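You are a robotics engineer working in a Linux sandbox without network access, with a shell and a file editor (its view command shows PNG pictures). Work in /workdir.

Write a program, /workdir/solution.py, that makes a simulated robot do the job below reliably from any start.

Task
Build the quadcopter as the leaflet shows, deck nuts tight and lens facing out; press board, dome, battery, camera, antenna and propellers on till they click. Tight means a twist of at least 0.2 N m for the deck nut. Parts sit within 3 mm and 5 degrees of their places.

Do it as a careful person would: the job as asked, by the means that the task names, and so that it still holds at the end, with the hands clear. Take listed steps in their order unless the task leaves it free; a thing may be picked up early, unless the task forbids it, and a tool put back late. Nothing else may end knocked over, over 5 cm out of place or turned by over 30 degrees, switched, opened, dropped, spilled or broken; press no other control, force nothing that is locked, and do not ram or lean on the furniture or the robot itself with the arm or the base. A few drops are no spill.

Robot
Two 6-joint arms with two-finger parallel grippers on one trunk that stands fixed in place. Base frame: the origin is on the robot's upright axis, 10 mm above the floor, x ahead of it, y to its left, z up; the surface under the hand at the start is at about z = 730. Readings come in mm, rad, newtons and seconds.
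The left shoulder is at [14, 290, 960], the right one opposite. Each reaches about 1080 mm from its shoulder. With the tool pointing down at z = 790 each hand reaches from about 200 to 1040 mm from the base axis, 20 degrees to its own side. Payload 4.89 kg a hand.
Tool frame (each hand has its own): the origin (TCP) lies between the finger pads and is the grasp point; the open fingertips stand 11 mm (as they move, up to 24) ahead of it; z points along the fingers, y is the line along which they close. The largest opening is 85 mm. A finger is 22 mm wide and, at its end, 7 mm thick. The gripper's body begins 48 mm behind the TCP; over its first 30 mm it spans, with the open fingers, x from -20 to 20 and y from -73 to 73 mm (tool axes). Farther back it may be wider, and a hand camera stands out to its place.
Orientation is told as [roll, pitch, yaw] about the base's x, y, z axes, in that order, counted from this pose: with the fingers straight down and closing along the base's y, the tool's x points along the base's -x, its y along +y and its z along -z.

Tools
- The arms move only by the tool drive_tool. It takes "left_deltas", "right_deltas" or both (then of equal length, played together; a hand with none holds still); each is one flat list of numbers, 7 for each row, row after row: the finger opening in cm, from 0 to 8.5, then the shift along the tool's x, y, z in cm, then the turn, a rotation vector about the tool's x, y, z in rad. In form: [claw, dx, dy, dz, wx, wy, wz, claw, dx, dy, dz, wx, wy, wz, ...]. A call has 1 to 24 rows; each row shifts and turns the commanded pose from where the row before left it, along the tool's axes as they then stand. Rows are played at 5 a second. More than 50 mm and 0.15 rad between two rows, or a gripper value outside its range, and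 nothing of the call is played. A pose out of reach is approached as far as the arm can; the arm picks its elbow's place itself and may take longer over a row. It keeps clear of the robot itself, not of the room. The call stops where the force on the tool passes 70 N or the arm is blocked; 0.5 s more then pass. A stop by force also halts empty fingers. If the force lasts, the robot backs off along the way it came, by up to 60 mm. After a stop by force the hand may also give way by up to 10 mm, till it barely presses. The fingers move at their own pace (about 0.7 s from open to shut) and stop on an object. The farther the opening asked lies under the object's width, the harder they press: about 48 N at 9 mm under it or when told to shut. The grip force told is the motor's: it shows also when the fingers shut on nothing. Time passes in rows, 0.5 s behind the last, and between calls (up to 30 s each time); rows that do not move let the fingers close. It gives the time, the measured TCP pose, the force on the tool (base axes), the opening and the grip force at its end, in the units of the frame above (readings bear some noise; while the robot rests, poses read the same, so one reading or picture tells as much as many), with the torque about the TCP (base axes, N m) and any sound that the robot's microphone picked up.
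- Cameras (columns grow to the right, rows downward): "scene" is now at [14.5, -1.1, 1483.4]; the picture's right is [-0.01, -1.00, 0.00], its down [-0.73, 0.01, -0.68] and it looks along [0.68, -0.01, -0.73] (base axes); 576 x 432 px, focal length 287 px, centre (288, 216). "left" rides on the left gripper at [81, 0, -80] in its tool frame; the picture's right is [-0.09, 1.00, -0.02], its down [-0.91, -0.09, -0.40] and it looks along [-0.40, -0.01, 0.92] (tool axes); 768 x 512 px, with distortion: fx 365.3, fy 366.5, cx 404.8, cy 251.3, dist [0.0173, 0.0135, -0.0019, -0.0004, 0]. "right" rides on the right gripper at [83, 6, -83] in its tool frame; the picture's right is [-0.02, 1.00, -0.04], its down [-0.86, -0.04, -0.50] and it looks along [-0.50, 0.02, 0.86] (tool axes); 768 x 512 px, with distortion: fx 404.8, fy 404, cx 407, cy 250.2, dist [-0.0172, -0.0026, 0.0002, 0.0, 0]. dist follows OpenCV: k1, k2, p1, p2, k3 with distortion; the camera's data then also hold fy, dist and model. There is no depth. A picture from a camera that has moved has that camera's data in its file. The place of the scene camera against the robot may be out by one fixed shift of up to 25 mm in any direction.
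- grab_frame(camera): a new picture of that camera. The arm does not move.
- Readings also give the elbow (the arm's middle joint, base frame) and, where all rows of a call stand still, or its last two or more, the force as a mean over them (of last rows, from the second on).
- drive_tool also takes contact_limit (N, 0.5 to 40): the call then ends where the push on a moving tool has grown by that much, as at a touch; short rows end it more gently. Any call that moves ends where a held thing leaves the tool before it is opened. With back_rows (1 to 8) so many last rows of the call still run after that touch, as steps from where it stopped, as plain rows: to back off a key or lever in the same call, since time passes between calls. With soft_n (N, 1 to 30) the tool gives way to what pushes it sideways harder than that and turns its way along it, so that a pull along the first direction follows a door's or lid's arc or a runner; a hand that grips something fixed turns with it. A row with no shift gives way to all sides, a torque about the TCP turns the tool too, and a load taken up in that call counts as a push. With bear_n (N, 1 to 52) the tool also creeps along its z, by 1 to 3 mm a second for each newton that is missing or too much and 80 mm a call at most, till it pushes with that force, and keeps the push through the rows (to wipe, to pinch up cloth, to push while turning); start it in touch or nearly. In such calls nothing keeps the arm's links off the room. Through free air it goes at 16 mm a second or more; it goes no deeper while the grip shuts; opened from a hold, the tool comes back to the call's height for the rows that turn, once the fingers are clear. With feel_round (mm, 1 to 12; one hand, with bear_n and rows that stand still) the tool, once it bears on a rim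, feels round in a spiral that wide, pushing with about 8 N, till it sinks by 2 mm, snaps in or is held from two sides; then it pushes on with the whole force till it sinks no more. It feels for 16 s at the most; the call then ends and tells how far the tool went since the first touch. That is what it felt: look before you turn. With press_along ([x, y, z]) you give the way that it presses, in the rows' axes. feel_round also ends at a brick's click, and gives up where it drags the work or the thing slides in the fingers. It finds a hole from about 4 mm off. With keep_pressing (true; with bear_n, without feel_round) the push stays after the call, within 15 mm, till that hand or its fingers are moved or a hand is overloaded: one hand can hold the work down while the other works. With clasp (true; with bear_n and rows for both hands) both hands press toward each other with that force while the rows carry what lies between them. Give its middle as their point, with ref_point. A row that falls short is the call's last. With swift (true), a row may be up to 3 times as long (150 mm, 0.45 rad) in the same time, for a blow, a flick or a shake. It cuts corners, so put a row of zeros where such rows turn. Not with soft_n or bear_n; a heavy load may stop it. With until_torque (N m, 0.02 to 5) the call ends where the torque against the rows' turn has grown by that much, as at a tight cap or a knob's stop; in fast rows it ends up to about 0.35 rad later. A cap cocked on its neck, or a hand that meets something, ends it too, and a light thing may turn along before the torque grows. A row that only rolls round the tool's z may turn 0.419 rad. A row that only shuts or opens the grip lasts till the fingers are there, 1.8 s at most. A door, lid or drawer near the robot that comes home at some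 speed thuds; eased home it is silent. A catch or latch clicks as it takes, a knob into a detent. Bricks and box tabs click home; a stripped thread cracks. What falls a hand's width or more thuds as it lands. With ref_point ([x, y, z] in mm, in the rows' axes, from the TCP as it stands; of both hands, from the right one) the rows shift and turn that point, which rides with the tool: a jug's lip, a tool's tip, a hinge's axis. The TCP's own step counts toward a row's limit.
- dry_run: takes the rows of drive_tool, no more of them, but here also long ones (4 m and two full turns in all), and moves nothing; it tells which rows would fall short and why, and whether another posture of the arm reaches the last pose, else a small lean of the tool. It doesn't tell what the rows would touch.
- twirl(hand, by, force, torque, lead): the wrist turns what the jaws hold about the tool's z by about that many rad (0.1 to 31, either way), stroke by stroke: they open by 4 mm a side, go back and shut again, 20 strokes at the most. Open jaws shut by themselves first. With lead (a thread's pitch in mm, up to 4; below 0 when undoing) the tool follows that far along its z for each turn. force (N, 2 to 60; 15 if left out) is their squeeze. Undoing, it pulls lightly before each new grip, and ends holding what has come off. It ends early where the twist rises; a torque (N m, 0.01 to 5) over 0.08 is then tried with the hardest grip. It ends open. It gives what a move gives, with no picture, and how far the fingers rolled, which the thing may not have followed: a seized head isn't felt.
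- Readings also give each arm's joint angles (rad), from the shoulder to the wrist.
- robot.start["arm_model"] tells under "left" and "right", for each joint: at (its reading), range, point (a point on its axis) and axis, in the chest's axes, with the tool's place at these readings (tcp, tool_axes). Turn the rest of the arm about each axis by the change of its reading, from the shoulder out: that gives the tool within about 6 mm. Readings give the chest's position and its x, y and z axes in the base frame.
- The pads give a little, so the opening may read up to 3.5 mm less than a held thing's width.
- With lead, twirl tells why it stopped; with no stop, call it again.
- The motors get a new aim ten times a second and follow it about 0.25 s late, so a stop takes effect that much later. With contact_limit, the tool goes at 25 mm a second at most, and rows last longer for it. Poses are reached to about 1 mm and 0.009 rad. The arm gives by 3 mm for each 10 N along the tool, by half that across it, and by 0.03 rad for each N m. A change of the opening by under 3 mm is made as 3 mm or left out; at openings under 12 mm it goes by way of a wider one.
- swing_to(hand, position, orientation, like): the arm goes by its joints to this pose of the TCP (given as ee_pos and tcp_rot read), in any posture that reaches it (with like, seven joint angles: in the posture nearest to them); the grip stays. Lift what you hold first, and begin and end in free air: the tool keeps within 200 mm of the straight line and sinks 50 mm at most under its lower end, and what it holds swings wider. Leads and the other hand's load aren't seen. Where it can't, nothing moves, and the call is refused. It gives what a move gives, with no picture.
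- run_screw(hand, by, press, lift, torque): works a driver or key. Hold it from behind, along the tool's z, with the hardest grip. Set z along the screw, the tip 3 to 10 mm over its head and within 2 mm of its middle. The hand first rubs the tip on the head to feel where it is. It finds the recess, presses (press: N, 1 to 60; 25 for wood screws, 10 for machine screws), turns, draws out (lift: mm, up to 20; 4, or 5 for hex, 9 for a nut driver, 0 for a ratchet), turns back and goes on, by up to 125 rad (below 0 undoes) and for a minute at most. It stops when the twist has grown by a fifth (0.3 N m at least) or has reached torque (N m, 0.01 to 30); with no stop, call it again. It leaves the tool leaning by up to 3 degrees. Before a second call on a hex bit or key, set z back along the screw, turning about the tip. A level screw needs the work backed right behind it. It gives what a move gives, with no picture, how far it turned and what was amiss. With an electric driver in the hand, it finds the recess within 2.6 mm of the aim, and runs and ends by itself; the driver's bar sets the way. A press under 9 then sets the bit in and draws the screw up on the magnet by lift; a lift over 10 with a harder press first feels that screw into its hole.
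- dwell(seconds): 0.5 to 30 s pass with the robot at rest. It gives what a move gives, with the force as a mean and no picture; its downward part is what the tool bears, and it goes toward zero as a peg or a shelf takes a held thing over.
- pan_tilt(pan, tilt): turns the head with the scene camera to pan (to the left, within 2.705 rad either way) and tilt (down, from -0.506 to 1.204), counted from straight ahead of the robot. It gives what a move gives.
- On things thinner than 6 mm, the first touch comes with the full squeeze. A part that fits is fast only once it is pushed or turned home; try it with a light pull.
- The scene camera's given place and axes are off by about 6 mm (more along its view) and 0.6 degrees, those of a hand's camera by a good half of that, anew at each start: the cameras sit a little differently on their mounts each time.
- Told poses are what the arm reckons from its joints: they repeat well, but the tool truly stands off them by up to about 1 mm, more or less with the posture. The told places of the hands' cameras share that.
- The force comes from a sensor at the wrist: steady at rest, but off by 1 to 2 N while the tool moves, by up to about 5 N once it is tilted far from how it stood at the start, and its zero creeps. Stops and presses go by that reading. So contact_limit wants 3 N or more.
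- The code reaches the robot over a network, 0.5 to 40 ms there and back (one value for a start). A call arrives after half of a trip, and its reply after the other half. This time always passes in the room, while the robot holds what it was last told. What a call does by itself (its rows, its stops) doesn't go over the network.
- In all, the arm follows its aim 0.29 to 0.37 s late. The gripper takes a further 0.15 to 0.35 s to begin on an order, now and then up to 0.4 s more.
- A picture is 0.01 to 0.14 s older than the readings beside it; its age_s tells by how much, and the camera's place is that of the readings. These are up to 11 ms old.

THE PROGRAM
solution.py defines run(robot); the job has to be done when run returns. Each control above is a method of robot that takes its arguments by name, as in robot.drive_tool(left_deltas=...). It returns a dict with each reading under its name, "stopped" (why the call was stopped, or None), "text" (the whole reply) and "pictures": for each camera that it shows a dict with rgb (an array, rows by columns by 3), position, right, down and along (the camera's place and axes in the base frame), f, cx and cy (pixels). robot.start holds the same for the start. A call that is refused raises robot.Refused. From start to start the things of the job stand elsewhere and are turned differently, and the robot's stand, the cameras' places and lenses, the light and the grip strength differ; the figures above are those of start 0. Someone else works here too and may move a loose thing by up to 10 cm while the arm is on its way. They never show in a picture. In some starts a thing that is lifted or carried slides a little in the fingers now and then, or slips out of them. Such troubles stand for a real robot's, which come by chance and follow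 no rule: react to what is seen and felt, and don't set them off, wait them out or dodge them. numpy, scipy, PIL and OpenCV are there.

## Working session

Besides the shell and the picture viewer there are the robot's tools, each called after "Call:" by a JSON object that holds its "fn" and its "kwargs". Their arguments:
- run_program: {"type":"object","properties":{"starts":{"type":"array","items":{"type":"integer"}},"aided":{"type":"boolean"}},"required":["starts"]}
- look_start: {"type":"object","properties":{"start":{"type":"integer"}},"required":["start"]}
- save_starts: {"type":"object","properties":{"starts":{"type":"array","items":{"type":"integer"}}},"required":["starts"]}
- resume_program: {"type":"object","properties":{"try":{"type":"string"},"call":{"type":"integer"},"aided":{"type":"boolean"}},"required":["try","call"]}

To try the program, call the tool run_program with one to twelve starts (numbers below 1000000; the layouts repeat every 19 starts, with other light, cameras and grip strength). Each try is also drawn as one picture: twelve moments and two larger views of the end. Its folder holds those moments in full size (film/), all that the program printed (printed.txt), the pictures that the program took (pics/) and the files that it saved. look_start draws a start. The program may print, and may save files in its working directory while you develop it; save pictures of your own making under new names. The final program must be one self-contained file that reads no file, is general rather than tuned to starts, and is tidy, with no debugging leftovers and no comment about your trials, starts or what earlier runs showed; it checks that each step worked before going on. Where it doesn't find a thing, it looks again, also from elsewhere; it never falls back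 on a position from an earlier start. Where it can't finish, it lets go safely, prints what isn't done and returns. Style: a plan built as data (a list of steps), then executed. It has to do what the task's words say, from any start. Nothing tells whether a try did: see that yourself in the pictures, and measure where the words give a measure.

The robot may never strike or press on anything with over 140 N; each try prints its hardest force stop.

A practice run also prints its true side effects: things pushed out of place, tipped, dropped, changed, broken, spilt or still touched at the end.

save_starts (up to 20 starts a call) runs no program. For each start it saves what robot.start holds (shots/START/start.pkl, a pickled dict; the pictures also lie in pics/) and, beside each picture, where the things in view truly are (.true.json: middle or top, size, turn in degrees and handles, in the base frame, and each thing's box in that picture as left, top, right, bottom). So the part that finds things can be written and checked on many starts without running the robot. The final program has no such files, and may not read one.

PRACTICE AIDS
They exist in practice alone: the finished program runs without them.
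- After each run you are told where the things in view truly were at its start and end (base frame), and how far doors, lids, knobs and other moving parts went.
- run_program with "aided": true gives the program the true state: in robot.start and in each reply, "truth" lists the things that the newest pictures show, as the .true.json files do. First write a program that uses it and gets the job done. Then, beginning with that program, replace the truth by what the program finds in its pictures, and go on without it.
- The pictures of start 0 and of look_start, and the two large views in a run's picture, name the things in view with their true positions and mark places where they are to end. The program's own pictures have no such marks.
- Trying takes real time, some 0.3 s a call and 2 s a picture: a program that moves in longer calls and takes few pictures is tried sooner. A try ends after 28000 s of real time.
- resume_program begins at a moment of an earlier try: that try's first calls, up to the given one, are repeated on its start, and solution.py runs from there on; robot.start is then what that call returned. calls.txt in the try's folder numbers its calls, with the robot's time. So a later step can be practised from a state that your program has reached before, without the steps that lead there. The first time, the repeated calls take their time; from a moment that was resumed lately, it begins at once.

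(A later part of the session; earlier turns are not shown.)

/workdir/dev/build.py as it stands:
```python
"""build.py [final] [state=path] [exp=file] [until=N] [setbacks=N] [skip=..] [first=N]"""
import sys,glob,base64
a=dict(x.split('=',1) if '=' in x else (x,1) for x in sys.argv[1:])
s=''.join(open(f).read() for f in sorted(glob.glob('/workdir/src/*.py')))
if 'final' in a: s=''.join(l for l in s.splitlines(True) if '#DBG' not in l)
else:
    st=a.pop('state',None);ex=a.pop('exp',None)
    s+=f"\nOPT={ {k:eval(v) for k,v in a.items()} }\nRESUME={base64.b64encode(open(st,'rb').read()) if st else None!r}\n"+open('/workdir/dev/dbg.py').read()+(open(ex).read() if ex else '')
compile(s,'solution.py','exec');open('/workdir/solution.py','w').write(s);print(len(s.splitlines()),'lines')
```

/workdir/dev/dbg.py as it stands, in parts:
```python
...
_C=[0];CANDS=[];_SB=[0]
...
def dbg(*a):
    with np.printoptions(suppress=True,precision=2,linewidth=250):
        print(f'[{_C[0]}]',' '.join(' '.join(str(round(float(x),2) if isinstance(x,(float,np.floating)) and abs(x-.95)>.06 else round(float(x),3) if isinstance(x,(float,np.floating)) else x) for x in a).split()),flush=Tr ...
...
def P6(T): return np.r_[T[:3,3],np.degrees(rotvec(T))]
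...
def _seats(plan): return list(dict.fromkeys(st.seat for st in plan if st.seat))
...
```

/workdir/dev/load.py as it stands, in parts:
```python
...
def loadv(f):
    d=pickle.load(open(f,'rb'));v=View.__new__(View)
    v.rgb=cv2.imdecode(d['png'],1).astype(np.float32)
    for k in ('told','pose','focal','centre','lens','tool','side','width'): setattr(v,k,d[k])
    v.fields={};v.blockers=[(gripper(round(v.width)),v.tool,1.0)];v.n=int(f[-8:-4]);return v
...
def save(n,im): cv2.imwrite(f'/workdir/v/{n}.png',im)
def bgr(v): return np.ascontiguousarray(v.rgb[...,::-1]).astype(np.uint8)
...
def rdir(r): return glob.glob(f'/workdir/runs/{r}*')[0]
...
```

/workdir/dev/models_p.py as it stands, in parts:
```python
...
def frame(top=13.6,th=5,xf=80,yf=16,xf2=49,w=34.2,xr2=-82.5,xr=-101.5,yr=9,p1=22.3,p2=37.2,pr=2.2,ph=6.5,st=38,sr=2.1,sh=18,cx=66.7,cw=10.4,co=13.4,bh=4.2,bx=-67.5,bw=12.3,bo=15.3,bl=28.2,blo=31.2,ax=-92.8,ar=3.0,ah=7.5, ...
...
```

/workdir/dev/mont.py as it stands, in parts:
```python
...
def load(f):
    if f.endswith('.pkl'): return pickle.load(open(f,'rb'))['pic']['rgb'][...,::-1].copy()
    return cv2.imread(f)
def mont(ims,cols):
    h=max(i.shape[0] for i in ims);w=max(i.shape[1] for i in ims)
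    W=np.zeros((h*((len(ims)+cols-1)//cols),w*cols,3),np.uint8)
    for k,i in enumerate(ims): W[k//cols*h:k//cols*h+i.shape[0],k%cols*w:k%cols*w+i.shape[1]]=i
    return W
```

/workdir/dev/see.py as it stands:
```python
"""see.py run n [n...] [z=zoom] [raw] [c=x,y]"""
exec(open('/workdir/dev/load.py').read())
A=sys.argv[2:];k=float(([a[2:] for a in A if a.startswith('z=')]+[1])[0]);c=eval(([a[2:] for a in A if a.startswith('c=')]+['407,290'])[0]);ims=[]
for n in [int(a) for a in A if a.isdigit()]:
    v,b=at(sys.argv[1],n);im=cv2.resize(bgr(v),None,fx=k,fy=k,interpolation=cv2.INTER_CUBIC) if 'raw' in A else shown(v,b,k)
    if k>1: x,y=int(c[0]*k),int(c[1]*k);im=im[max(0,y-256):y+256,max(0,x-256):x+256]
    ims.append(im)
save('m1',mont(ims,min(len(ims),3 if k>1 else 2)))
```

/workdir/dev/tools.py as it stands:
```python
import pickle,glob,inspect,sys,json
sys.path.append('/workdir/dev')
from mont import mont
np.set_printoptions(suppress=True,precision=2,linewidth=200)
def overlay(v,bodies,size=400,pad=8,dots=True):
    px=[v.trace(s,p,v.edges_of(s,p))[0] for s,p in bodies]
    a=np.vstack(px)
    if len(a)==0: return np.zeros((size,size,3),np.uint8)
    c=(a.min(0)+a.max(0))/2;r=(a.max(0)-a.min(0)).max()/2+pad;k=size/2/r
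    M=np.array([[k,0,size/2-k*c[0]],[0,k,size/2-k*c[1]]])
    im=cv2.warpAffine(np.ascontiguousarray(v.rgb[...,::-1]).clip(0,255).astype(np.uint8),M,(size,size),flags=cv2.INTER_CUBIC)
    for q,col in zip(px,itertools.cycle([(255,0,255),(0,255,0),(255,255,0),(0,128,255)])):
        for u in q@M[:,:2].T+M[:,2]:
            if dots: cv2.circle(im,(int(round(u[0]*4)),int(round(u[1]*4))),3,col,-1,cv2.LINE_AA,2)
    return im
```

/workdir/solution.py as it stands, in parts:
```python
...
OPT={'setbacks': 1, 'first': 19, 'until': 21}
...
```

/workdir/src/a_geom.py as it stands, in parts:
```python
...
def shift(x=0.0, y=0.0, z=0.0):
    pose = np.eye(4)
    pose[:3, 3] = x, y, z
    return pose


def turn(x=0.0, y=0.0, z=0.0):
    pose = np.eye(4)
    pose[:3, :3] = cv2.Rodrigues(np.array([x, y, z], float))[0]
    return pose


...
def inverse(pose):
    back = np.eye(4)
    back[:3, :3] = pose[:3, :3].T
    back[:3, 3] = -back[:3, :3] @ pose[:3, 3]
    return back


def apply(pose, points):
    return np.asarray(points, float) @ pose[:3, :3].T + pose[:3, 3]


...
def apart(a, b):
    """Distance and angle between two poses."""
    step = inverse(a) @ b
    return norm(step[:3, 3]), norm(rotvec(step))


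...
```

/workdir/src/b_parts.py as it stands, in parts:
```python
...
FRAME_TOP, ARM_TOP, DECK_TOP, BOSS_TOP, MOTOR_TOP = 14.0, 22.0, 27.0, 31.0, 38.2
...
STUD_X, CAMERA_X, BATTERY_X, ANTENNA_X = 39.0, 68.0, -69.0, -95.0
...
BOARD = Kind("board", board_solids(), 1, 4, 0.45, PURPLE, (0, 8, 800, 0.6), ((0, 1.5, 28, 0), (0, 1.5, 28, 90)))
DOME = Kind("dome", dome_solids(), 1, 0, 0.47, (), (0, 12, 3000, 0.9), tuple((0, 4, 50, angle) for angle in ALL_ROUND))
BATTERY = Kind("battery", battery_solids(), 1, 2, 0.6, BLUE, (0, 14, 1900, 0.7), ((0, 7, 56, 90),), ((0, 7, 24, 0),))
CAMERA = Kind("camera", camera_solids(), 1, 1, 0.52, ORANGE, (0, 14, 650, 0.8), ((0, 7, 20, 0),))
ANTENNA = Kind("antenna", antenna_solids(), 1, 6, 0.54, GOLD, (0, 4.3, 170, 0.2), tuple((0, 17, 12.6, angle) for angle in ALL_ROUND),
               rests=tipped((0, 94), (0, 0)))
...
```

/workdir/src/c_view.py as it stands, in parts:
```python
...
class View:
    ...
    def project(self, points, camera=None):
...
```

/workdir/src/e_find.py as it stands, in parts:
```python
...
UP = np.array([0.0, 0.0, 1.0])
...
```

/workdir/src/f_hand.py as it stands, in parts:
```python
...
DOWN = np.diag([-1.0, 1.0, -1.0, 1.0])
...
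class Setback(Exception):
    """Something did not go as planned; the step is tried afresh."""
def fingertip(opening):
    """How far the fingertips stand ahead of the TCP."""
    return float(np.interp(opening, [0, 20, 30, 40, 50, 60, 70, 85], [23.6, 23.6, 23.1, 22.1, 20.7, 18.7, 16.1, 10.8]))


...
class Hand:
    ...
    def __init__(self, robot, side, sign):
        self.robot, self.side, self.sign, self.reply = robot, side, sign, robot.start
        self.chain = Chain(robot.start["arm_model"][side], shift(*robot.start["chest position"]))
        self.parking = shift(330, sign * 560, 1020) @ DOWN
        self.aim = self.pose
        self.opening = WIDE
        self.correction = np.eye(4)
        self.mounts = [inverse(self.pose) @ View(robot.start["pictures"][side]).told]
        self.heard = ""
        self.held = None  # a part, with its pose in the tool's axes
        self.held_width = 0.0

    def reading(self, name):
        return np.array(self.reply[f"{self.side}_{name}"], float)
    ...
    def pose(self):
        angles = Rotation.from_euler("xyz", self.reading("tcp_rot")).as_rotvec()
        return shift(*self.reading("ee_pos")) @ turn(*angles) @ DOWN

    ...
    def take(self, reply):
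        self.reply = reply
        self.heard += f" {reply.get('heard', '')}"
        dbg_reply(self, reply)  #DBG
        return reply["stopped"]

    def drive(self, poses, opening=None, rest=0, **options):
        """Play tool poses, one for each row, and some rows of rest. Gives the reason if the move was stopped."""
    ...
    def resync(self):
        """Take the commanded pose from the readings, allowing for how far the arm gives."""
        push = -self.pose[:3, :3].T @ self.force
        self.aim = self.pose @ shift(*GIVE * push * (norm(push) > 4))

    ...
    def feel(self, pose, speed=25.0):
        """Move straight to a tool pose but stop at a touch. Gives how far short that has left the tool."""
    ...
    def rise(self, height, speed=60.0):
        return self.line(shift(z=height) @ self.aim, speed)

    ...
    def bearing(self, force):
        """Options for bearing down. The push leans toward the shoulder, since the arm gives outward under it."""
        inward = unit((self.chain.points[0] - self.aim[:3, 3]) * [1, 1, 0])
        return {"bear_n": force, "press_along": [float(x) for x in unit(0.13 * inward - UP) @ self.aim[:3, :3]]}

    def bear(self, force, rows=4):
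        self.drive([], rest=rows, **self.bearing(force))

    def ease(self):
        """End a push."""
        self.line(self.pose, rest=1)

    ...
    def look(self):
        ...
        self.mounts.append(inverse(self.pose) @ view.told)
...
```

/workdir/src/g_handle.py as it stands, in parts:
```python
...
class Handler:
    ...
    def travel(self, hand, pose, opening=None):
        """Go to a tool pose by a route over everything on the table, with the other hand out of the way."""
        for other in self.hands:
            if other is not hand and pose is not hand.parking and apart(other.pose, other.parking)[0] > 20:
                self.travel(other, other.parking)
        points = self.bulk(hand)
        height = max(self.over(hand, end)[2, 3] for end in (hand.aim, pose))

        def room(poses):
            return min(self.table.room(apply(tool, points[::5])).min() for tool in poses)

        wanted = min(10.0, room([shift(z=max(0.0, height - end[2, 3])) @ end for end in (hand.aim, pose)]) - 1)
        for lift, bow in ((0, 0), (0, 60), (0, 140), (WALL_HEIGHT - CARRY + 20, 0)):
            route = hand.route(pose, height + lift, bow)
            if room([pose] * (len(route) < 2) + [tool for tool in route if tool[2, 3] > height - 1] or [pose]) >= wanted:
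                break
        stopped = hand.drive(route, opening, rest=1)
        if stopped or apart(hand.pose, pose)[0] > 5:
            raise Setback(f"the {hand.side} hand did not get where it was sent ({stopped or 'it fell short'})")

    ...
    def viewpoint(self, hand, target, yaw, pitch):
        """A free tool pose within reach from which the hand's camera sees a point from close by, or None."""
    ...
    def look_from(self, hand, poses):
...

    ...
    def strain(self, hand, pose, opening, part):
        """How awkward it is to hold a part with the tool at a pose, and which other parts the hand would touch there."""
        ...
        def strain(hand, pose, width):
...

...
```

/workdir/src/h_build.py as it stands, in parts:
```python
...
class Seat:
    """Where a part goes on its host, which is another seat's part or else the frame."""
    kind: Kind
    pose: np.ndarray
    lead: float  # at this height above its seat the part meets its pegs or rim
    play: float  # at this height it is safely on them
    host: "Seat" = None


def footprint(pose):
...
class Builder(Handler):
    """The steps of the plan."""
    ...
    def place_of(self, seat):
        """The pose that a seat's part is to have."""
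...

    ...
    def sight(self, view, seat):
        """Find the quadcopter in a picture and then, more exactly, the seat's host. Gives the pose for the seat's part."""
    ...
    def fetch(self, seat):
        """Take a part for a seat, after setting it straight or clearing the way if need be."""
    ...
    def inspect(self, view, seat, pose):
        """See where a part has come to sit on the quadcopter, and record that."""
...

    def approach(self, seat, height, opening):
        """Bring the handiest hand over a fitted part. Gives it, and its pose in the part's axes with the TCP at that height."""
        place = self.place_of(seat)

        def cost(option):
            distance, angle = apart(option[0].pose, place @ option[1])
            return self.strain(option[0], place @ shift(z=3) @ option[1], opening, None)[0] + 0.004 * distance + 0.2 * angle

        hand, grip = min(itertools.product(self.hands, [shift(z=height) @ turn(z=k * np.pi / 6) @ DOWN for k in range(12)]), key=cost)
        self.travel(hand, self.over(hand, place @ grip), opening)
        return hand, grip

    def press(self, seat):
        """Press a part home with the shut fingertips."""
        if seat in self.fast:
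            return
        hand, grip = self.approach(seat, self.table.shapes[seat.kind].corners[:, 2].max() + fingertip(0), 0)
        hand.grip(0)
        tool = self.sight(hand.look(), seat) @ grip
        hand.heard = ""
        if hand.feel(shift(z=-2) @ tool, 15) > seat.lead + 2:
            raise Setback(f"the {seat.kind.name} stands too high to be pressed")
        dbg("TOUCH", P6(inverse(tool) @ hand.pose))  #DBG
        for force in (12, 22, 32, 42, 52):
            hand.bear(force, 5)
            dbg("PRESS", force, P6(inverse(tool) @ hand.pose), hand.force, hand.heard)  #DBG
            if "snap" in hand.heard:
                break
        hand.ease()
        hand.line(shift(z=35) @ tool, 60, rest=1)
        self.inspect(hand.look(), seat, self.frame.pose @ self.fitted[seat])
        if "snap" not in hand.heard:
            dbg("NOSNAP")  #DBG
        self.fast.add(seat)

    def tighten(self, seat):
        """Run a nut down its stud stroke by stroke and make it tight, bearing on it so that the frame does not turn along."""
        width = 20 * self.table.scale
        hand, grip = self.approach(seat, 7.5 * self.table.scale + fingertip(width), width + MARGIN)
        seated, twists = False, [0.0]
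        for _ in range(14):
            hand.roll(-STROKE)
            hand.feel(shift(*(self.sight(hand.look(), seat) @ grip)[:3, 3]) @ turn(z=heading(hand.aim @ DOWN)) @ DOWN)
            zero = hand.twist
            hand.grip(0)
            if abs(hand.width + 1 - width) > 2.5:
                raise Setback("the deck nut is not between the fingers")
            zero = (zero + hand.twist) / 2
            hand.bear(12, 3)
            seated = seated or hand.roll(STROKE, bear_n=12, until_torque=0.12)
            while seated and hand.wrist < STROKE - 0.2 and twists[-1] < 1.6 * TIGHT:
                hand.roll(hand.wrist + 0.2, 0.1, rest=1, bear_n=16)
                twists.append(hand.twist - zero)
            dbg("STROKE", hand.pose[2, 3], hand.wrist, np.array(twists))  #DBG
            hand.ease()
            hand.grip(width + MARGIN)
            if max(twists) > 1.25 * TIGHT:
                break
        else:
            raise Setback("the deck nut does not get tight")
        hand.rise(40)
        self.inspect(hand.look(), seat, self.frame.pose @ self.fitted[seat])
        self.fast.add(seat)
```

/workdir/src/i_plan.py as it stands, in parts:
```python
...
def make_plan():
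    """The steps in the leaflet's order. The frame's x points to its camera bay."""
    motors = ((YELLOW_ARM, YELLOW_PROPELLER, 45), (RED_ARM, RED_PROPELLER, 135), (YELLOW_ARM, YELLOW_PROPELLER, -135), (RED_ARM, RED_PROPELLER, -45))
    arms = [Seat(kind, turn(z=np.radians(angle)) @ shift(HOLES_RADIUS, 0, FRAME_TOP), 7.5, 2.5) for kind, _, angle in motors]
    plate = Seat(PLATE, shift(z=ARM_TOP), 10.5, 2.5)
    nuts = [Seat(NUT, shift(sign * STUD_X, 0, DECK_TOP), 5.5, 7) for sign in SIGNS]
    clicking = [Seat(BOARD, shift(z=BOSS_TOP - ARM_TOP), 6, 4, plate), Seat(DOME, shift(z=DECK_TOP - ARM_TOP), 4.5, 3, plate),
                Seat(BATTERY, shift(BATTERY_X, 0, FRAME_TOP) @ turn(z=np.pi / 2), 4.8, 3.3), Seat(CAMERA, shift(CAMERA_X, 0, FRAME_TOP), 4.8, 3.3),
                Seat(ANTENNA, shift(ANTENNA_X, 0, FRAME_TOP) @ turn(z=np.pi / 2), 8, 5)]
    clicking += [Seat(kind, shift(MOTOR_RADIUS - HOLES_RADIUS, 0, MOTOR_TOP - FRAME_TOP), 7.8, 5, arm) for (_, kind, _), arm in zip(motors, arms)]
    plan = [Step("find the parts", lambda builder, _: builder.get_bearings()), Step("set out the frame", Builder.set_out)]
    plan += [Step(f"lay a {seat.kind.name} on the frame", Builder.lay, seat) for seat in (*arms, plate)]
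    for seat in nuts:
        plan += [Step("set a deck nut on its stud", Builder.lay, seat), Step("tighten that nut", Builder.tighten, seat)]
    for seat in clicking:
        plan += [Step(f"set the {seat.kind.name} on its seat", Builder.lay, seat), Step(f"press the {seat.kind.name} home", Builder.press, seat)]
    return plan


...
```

```bash
cd /workdir && python - <<'E'
s=open('src/f_hand.py').read()
s=s.replace('''    def bear(self, force, rows=4):
        self.drive([], rest=rows, **self.bearing(force))
''','''    def bear(self, force, rows=4, **options):
        self.drive([], rest=rows, **self.bearing(force), **options)
''')
s=s.replace('''        self.held_width = 0.0
''','''        self.held_width = 0.0
        self.steadying = False  # it holds the frame down for the other hand
''')
open('src/f_hand.py','w').write(s)
s=open('src/g_handle.py').read()
s=s.replace("if other is not hand and pose is not hand.parking and apart(","if other is not hand and not other.steadying and pose is not hand.parking and apart(")
open('src/g_handle.py','w').write(s)
s=open('src/h_build.py').read()
s=s.replace('''    host: "Seat" = None
''','''    host: "Seat" = None
    counter: "Seat" = None  # pressing the part home would tip the frame, unless the other hand bears on this seat's part
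''')
a=s.index("    def approach(");b=s.index("    def tighten(")
s=s[:a]+'''    def approach(self, seat, height, opening):
        """Bring the handiest hand over a fitted part. Gives it, and its pose in the part's axes with the TCP at that height."""
        place = self.place_of(seat)

        def cost(option):
            distance, angle = apart(option[0].pose, place @ option[1])
            return self.strain(option[0], place @ shift(z=3) @ option[1], opening, None)[0] + 0.004 * distance + 0.2 * angle

        hand, grip = min(itertools.product(self.hands, [shift(z=height) @ turn(z=k * np.pi / 6) @ DOWN for k in range(12)]), key=cost)
        self.travel(hand, self.over(hand, place @ grip), opening)
        return hand, grip

    def crown(self, seat):
        """The TCP's height over a seat when the shut fingertips rest on its part."""
        return self.table.shapes[seat.kind].corners[:, 2].max() + fingertip(0)

    def steady(self, seat):
        """Like approach, but with the other hand bearing on the seat's counter. Each hand keeps to its side, its camera outward."""
        def over(hand, target):
            tool = shift(*self.place_of(target)[:3, 3] + self.crown(target) * UP) @ turn(z=-hand.sign * np.pi / 2) @ DOWN
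            self.travel(hand, self.over(hand, tool), 0)
            return inverse(self.place_of(target)) @ tool

        leftward = np.cross(self.place_of(seat)[:3, 3], self.place_of(seat.counter)[:3, 3])[2] > 0
        hand, helper = self.hands if leftward else self.hands[::-1]
        grip = over(helper, seat.counter)
        helper.feel(shift(z=-3) @ self.sight(helper.look(), seat.counter) @ grip, 15)
        helper.bear(12, keep_pressing=True)
        helper.steadying = True
        return hand, over(hand, seat)

    def press(self, seat):
        """Press a part home with the shut fingertips."""
        if seat in self.fast:
            return
        hand, grip = self.steady(seat) if seat.counter else self.approach(seat, self.crown(seat), 0)
        hand.grip(0)
        tool = (self.place_of(seat) if seat.counter else self.sight(hand.look(), seat)) @ grip
        hand.heard = ""
        if hand.feel(shift(z=-2) @ tool, 15) > seat.lead + 2:
            raise Setback(f"the {seat.kind.name} stands too high to be pressed")
        dbg("TOUCH", P6(inverse(tool) @ hand.pose))  #DBG
        for force in (12, 22, 32, 42, 52):
            hand.bear(force, 5)
            dbg("PRESS", force, P6(inverse(tool) @ hand.pose), hand.force, hand.heard)  #DBG
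            if "snap" in hand.heard:
                break
        for each in [hand] + [other for other in self.hands if other.steadying]:
            each.ease()
            each.rise(35)
            each.steadying = False
        self.travel(hand, hand.aim)
        self.inspect(hand.look(), seat, self.frame.pose @ self.fitted[seat])
        if "snap" not in hand.heard:
            dbg("NOSNAP")  #DBG
        self.fast.add(seat)

'''+s[b:]
open('src/h_build.py','w').write(s)
s=open('src/i_plan.py').read()
a=s.index("    clicking = [");b=s.index("    clicking +=")
s=s[:a]+'''    camera = Seat(CAMERA, shift(CAMERA_X, 0, FRAME_TOP), 4.8, 3.3)
    clicking = [Seat(BOARD, shift(z=BOSS_TOP - ARM_TOP), 6, 4, plate), Seat(DOME, shift(z=DECK_TOP - ARM_TOP), 4.5, 3, plate),
                Seat(BATTERY, shift(BATTERY_X, 0, FRAME_TOP) @ turn(z=np.pi / 2), 4.8, 3.3), camera,
                Seat(ANTENNA, shift(ANTENNA_X, 0, FRAME_TOP) @ turn(z=np.pi / 2), 8, 5, counter=camera)]
'''+s[b:]
open('src/i_plan.py','w').write(s)
E
cat > dev/exp4.py <<'E'
_steady=Builder.steady
def steady(self,seat):
    hand,grip=_steady(self,seat)
    o=[h for h in self.hands if h is not hand][0]
    for ang in range(-120,121,30):
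        out=[]
        for d in (160,130,100,70):
            a=hand.sign*np.pi/2+np.radians(ang)
            p=hand.aim.copy();p[:2,3]=o.pose[:2,3]+d*np.array([np.cos(a),np.sin(a)]);p[2,3]=o.pose[2,3]+12
            st=inverse(hand.aim)@p
            try:
                r=hand.robot.dry_run(**{hand.side+'_deltas':[0,*map(float,st[:3,3]/10),0,0,0]});_C[0]+=1
                out.append(r['text'][:110])
            except Exception as e: out.append(str(e)[:80])
        dbg('DRY',ang,out)
    return hand,grip
Builder.steady=steady
E
python dev/build.py state=runs/016_start0/state0203.z setbacks=1 first=17 until=21 exp=dev/exp4.py
```

```text
1836 lines
```

Call:
{"fn": "resume_program", "kwargs": {"try": "016_start0", "call": 203}}

```text
start 0: the program ran to its end; ended at 482 s after 123 calls; force stops 0; side effects: none; picture: runs/023_start0/film.png
truly, at the start (base frame, mm): quadcopter frame middle [844.0, -77.0, 746.0], turned 83.0 degrees; red motor arm middle [692.0, 376.0, 747.0], turned 64.0 degrees; yellow motor arm middle [676.0, 31.0, 747.0], turned -19.0 degrees; red motor arm middle [770.0, 58.0, 747.0], turned -91.0 degrees; yellow motor arm middle [547.0, 11.0, 747.0], turned 92.0 degrees; deck plate middle [676.0, -112.0, 738.0], turned -135.0 degrees; deck nut middle [885.0, 273.0, 737.0], turned -125.0 degrees; deck nut middle [650.0, 262.0, 737.0], turned 72.0 degrees; flight board middle [847.0, 103.0, 736.0], turned -124.0 degrees; clear dome middle [572.0, -195.0, 747.0], turned -22.0 degrees; flight battery middle [741.0, -334.0, 741.0], turned 108.0 degrees; flight camera middle [778.0, -211.0, 741.0], turned -100.0 degrees; stub antenna middle [632.0, -422.0, 737.0], turned 111.0 degrees; red propeller middle [513.0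, -283.0, 738.0], turned -89.0 degrees; yellow propeller middle [680.0, -250.0, 738.0], turned -25.0 degrees; red propeller middle [837.0, -304.0, 738.0], turned -93.0 degrees
truly, at the end (base frame, mm): quadcopter frame middle [618.0, -74.0, 746.0], turned 67.0 degrees; red motor arm middle [655.0, -141.0, 753.0], turned -66.0 degrees; yellow motor arm middle [565.0, -104.0, 753.0], turned -158.0 degrees; red motor arm middle [603.0, -14.0, 753.0], turned 112.0 degrees; yellow motor arm middle [692.0, -52.0, 753.0], turned 21.0 degrees; deck plate middle [628.0, -78.0, 759.0], turned -113.0 degrees; deck nut middle [650.0, 262.0, 737.0], turned 72.0 degrees; flight board middle [847.0, 103.0, 736.0], turned -124.0 degrees; clear dome middle [572.0, -195.0, 747.0], turned -22.0 degrees; flight battery middle [741.0, -334.0, 741.0], turned 108.0 degrees; flight camera middle [693.0, -106.0, 756.0], turned 66.0 degrees; stub antenna middle [543.0, -41.0, 761.0], turned 126.0 degrees; red propeller middle [513.0, -283.0, 738.0], turned -89.0 degrees; yellow propeller middle [680.0, -250.0, 738.0], turned -25.0 degrees; red propeller middle [837.0, -304.0, 738.0], turned -93.0 degrees; yellow propeller middle [743.0, -405.0, 738.0], turned -16.0 degrees
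```

```bash
cd /workdir; dev/lg 023_start0 200 1950 330 | grep -v "^\[[0-9]*\] \. \|MARK\|follow\|regard\|host" | uniq
```

```text
[203] ===== 17 set the camera on its seat cpu 1.27
[203] pick camera right 0.24 [ 782.94 -212.52 730.24 0. 0. 168.56] grip [ 0. 0. 30.46 0. 0. 0. ]
[211] in hand [ 0.75 -0.13 0.84 -0.25 -0.22 -0.37]
[219] GAP camera [0 0] [ 0.39 -0.28 1.52 -0.13 0.06 0.1 ]
[223] INSPECT camera 1.09 [-0. -0.01 1.59 0.01 -0.01 0.1 ] 0.36
[223] ===== 18 press the camera home cpu 3.57
[227] TOUCH [-0.53 0.29 -1.48 -0.17 -0.11 0.14]
[228] PRESS 12 [-1.73 0.02 0.52 -0.4 -0.52 0.14] [ 2.8 -1.6 10.8]
[229] PRESS 22 [-2.32 0.16 1.42 -0.52 -0.4 0.14] [ 3.3 -2. 21.2]
[230] PRESS 32 [-1.65 0.21 3.02 -0.8 -0.4 0.08] [ 2.1 -0.8 31.9]
[231] PRESS 42 [-1.74 0.25 3.12 -0.8 -0.4 0.02] [ 0.2 -1.5 42.3]
[232] PRESS 52 [-1.78 0.16 3.22 -1.09 -0.52 0.02] [-1. -0.7 54.1]
[236] INSPECT camera 0.34 [ 0.01 -0.17 0.68 0.01 -0.01 2.14] 0.36
[236] NOSNAP
[236] ===== 19 set the antenna on its seat cpu 5.04
[236] pick antenna right 0.03 [ 638.41 -437.83 738.45 -87.3 60.96 81.41] grip [ -20.42 -0. 27.63 85.55 0. -158.37]
[244] in hand [ 0.09 -0.58 -3.66 -1.85 0.29 -0.24]
[252] pick antenna right 0.15 [ 633.64 -422.06 730.24 0. -0. 135.46] grip [ 0. 0. 40.26 -0. -0. -150. ]
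[259] in hand [-0.05 0.06 -0.36 -0.12 0.05 0.36]
[269] GAP antenna [0 0] [-0.33 0.18 1.12 -0.06 -0.05 -0.06]
[273] INSPECT antenna 0.941 [-0.02 0.04 1.35 -0.01 -0.01 0.13] -120.52
[273] ===== 20 press the antenna home cpu 8.71
[282] DRY -120 ['left hand would fall short: row 1 (row 1: the arm would meet the other arm; short by 293.0 mm and 0.0 rad; no ', 'left hand would fall short: row 1 (row 1: the arm would meet the other arm; short by 263.0 mm and 0.0 rad; no ', 'left hand would fall short: row 1 (row 1: the arm would meet the other arm; short by 
[286] DRY -90 ['left hand would fall short: row 1 (row 1: the arm would meet the other arm; short by 273.0 mm and 0.0 rad; no ', 'left hand would fall short: row 1 (row 1: the arm would meet the other arm; short by 245.0 mm and 0.0 rad; no ', 'left hand would fall short: row 1 (row 1: the arm would meet the other arm; short by 2
[290] DRY -60 ['left hand would fall short: row 1 (row 1: the arm would meet the other arm; short by 193.0 mm and 0.0 rad; ano', 'left hand would fall short: row 1 (row 1: the arm would meet the other arm; short by 184.0 mm and 0.0 rad; ano', 'left hand would fall short: row 1 (row 1: the arm would meet the other arm; short by 1
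[294] DRY -30 ['every row is in reach', 'every row is in reach', 'left hand would fall short: row 1 (row 1: the arm would meet the other arm; short by 81.0 mm and 0.0 rad; anot', 'left hand would fall short: row 1 (row 1: the arm would meet the other arm; short by 110.0 mm and 0.0 rad; no ']
[298] DRY 0 ['every row is in reach', 'every row is in reach', 'every row is in reach', 'left hand would fall short: row 1 (row 1: the arm would meet the other arm; short by 57.0 mm and 0.0 rad; no c']
[302] DRY 30 ['every row is in reach', 'every row is in reach', 'every row is in reach', 'left hand would fall short: row 1 (row 1: the arm would meet the other arm; short by 40.0 mm and 0.0 rad; no c']
[306] DRY 60 ['every row is in reach', 'every row is in reach', 'left hand would fall short: row 1 (row 1: the arm would meet the other arm; short by 20.0 mm and 0.0 rad; no c', 'left hand would fall short: row 1 (row 1: the arm would meet the other arm; short by 58.0 mm and 0.0 rad; no c']
[310] DRY 90 ['left hand would fall short: row 1 (row 1: the arm would meet the other arm; short by 40.0 mm and 0.0 rad; no c', 'left hand would fall short: row 1 (row 1: the arm would meet the other arm; short by 46.0 mm and 0.0 rad; no c', 'left hand would fall short: row 1 (row 1: the arm would meet the other arm; short by 60
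[314] DRY 120 ['left hand would fall short: row 1 (row 1: the arm would meet the other arm; short by 122.0 mm and 0.0 rad; no ', 'left hand would fall short: row 1 (row 1: the arm would meet the other arm; short by 112.0 mm and 0.0 rad; no ', 'left hand would fall short: row 1 (row 1: the arm would meet the other arm; short by 1
[316] TOUCH [-0.29 0.46 -2.02 -0.17 0.11 0.18]
[317] PRESS 12 [-0.59 1.36 -0.72 -0.4 -0. 0.18] [-0.8 0.7 13. ]
[318] PRESS 22 [-0.39 1.56 -0.42 -0.52 -0.12 0.18] [-1.4 0.9 21.9]
[319] PRESS 32 [-0.19 0.46 0.18 -0.57 -0.12 0.18] [-4.2 2.6 32.6] snap
[326] INSPECT antenna 1.16 [ 0.01 0. 0.62 -0.02 -0.02 -0.37] -120.52
[326] ===== 21 set the yellow propeller on its seat cpu 10.5
[326] END
```

```bash
cd /workdir && dev/lg 023_start0 223 237 130; python dev/see.py 023 223 226 236 z=3 c=407,230
```

```text
[223] follow frame 0.85 [ 0.14 -0.2 0. -0. -0. 0.12] True
[223] host [-0.78 -0.17 0. 0. -0. 0.2 ] 0.47
[223] INSPECT camera 1.09 [-0. -0.01 1.59 0.01 -0.01 0.1 ] 0.36
[223] ===== 18 press the camera home cpu 3.57
[224] . r 376.6 [ 692.1 -104.4 825.2] F [-0.3 -0.2 -0.4] Tz -0.02 w 0.0 36.0
[225] . r 378.1 [ 692.1 -104.4 825.1] F [-0.5 -0.4 -0.2] Tz -0.01 w 0.0 36.6
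[226] follow frame 0.86 [ 0.16 0.27 -0. -0. 0. -0.04] True
[226] host [-0.73 -0.1 0. 0. -0. 0.16] 0.47
[227] . r 381.9 [ 692.2 -104.4 790.6] F [-0.2 -0.5 1.1] Tz 0.02 w 0.0 38.0 the force on the tool changed by as much as was asked; 
[227] TOUCH [-0.53 0.29 -1.48 -0.17 -0.11 0.14]
[228] . r 383.7 [ 693.2 -105.1 788.6] F [ 2.8 -1.6 10.8] Tz 0.0 w 0.0 37.8
[228] PRESS 12 [-1.73 0.02 0.52 -0.4 -0.52 0.14] [ 2.8 -1.6 10.8]
[229] . r 385.5 [ 693.8 -105.2 787.7] F [ 3.3 -2. 21.2] Tz 0.02 w 0.0 37.7
[229] PRESS 22 [-2.32 0.16 1.42 -0.52 -0.4 0.14] [ 3.3 -2. 21.2]
[230] . r 387.4 [ 693.2 -104.9 786.1] F [ 2.1 -0.8 31.9] Tz 0.01 w 0.0 37.1
[230] PRESS 32 [-1.65 0.21 3.02 -0.8 -0.4 0.08] [ 2.1 -0.8 31.9]
[231] . r 389.2 [ 693.3 -104.9 786. ] F [ 0.2 -1.5 42.3] Tz 0.02 w 0.0 38.0
[231] PRESS 42 [-1.74 0.25 3.12 -0.8 -0.4 0.02] [ 0.2 -1.5 42.3]
[232] . r 391.0 [ 693.3 -105. 785.9] F [-1. -0.7 54.1] Tz 0.02 w 0.0 38.0
[232] PRESS 52 [-1.78 0.16 3.22 -1.09 -0.52 0.02] [-1. -0.7 54.1]
[233] . r 392.0 [ 691.8 -105.1 787. ] F [ 7.1 1.7 12.8] Tz 0.01 w 0.0 38.3
[234] . r 393.3 [ 688.5 -106.1 814.8] F [-0.3 -0.2 -0.2] Tz 0.01 w 0.0 36.1
[235] . r 394.3 [ 688.5 -106. 814.8] F [-0.2 -0.3 -0.3] Tz 0.02 w 0.0 36.1
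[236] follow frame 0.975 [-2.35 -0.28 0. 0. -0. -0.87] True
[236] host [ 0.29 0.08 0. 0. -0. 0.07] 0.47
[236] INSPECT camera 0.34 [ 0.01 -0.17 0.68 0.01 -0.01 2.14] 0.36
[236] NOSNAP
[236] ===== 19 set the antenna on its seat cpu 5.04
[236] pick antenna right 0.03 [ 638.41 -437.83 738.45 -87.3 60.96 81.41] grip [ -20.42 -0. 27.63 85.55 0. -158.37]
[237] . r 398.0 [ 628.6 -410.9 828.4] F [-0.4 -0.5 1.3] Tz 0.03 w 20.9 0.1
```

View /workdir/v/m1.png

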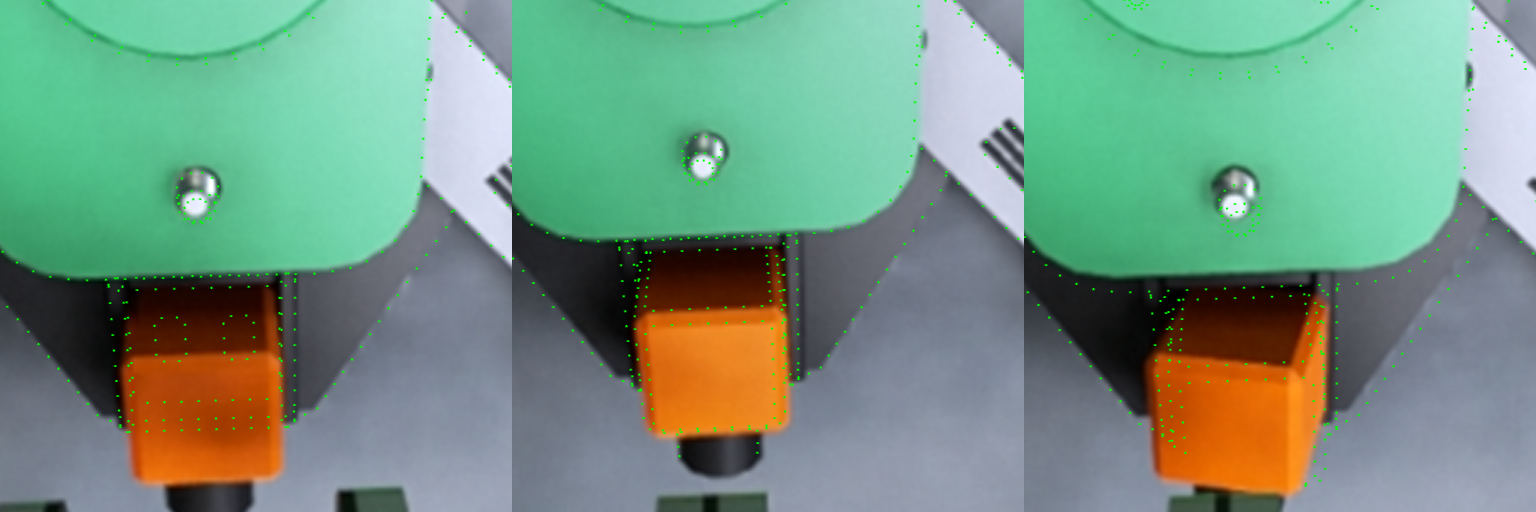

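```bash
cd /workdir && cat > dev/exp5.py <<'E'
def experiment(b,plan):
    rng=np.random.default_rng(OPT['seed']);out=[]
    for seat in [_seats(plan)[i] for i in OPT['seats']]:
        try:
            way=b.fetch(seat);hand=way.hand
            b.travel(hand,b.over(hand,way.goal@inverse(hand.held.pose)))
            off=rng.normal(size=2)*rng.choice([2,5,12])
            top=b.over(hand,way.goal@inverse(hand.held.pose));low=shift(z=seat.lead+8)@way.goal@inverse(hand.held.pose)
            t=rng.uniform(0,1)
            hand.feel(shift(*off,t*(top-low)[2,3])@low)
            hand.held=None;hand.grip(hand.held_width+8);hand.rise(40)
            dbg('DROP',seat.kind.name,off,t)
            place=way.goal[:3,3]
            angles = (-1.5, 0), (-0.7, -0.4), (0, 0.25), (0.7, -0.4), (1.5, 0)
            place=apply(way.goal,way.part.shape.middle)
            vs=b.look_from(hand,[b.viewpoint(hand,place,*p) for p in angles])
            hand.take(hand.robot.dwell(seconds=.5))
            out.append((seat.kind.name,place,[v.n for v in vs],hand.reply.get('truth')))
        except Setback as e:
            dbg('SB',e)
            for h in b.hands: h.held=None;h.resync();h.rise(50)
    _pk.dump(out,open('drops.pkl','wb'))
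E
python dev/build.py state=runs/016_start0/state0203.z exp=dev/exp5.py seed=1 seats=[12,13,14,15,11,10,9,5,7,6,8]
```

```text
1841 lines
```

Call:
{"fn": "resume_program", "kwargs": {"try": "016_start0", "call": 203, "aided": true}}

```text
start 0: the program ran to its end; ended at 779 s after 289 calls; force stops 0; side effects: none; picture: runs/024_start0/film.png
truly, at the start (base frame, mm): quadcopter frame middle [844.0, -77.0, 746.0], turned 83.0 degrees; red motor arm middle [692.0, 376.0, 747.0], turned 64.0 degrees; yellow motor arm middle [676.0, 31.0, 747.0], turned -19.0 degrees; red motor arm middle [770.0, 58.0, 747.0], turned -91.0 degrees; yellow motor arm middle [547.0, 11.0, 747.0], turned 92.0 degrees; deck plate middle [676.0, -112.0, 738.0], turned -135.0 degrees; deck nut middle [885.0, 273.0, 737.0], turned -125.0 degrees; deck nut middle [650.0, 262.0, 737.0], turned 72.0 degrees; flight board middle [847.0, 103.0, 736.0], turned -124.0 degrees; clear dome middle [572.0, -195.0, 747.0], turned -22.0 degrees; flight battery middle [741.0, -334.0, 741.0], turned 108.0 degrees; flight camera middle [778.0, -211.0, 741.0], turned -100.0 degrees; stub antenna middle [632.0, -422.0, 737.0], turned 111.0 degrees; red propeller middle [513.0, -283.0, 738.0], turned -89.0 degrees; yellow propeller middle [680.0, -250.0, 738.0], turned -25.0 degrees; red propeller middle [837.0, -304.0, 738.0], turned -93.0 degrees
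truly, at the end (base frame, mm): quadcopter frame middle [619.0, -75.0, 746.0], turned 68.0 degrees; red motor arm middle [656.0, -141.0, 753.0], turned -66.0 degrees; yellow motor arm middle [566.0, -105.0, 753.0], turned -157.0 degrees; red motor arm middle [603.0, -16.0, 753.0], turned 112.0 degrees; yellow motor arm middle [692.0, -53.0, 753.0], turned 21.0 degrees; deck plate middle [629.0, -78.0, 759.0], turned -112.0 degrees; deck nut middle [596.0, -43.0, 766.0], turned -9.0 degrees; deck nut middle [653.0, -111.0, 766.0], turned 50.0 degrees; flight board middle [634.0, -70.0, 766.0], turned -102.0 degrees; clear dome middle [572.0, -194.0, 747.0], turned -22.0 degrees; flight battery middle [568.0, -52.0, 759.0], turned -112.0 degrees; flight camera middle [694.0, -106.0, 756.0], turned 67.0 degrees; stub antenna middle [526.0, -36.0, 747.0], turned 135.0 degrees; red propeller middle [636.0, -202.0, 738.0], turned 14.0 degrees; yellow propeller middle [708.0, -11.0, 738.0], turned -17.0 degrees; red propeller middle [631.0, 22.0, 738.0], turned -98.0 degrees
```

```bash
cd /workdir; grep "DROP\|SB" runs/024*/log.txt; cat > dev/drops.py <<'E'
exec(open('/workdir/dev/load.py').read())
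r=sys.argv[1];ims=[]
for name,place,ns,truth in pickle.load(open(rdir(r)+'/drops.pkl','rb')):
    for n in ns[1:3]:
        v=loadv(f'{rdir(r)}/v{n:04d}.pkl');x,y=v.project(place).astype(int);im=np.pad(bgr(v),((128,128),(128,128),(0,0)))
        ims.append(im[y:y+256,x:x+256])
print(truth[-1])
save('m1',mont(ims,6))
E
python dev/drops.py 024
```

```text
[215] DROP yellow propeller [0.69 1.64] 0.949
[238] DROP red propeller [1.81 0.89] 0.83
[262] DROP yellow propeller [1.16 0.73] 0.75
[286] DROP red propeller [ 1.09 -1.47] 0.79
[325] DROP antenna [-5.79 7.19] 0.4
[350] DROP camera [-1.56 -0.51] 0.75
[373] DROP battery [-0.55 2.59] 0.962
[399] DROP deck nut [-22.67 -2.1 ] 0.28
[447] DROP board [0.43 0.43] 0.62
[471] DROP deck nut [-0.76 4.09] 0.917
[490] SB the dome is not well between the fingers
{'name': 'red propeller', 'centre': [631.0, 22.0, 738.0], 'size': [88.0, 16.0, 16.0], 'yaw': -98.0, 'tilt': 161, 'foot_top_z': [719.0, 758.0]}
```

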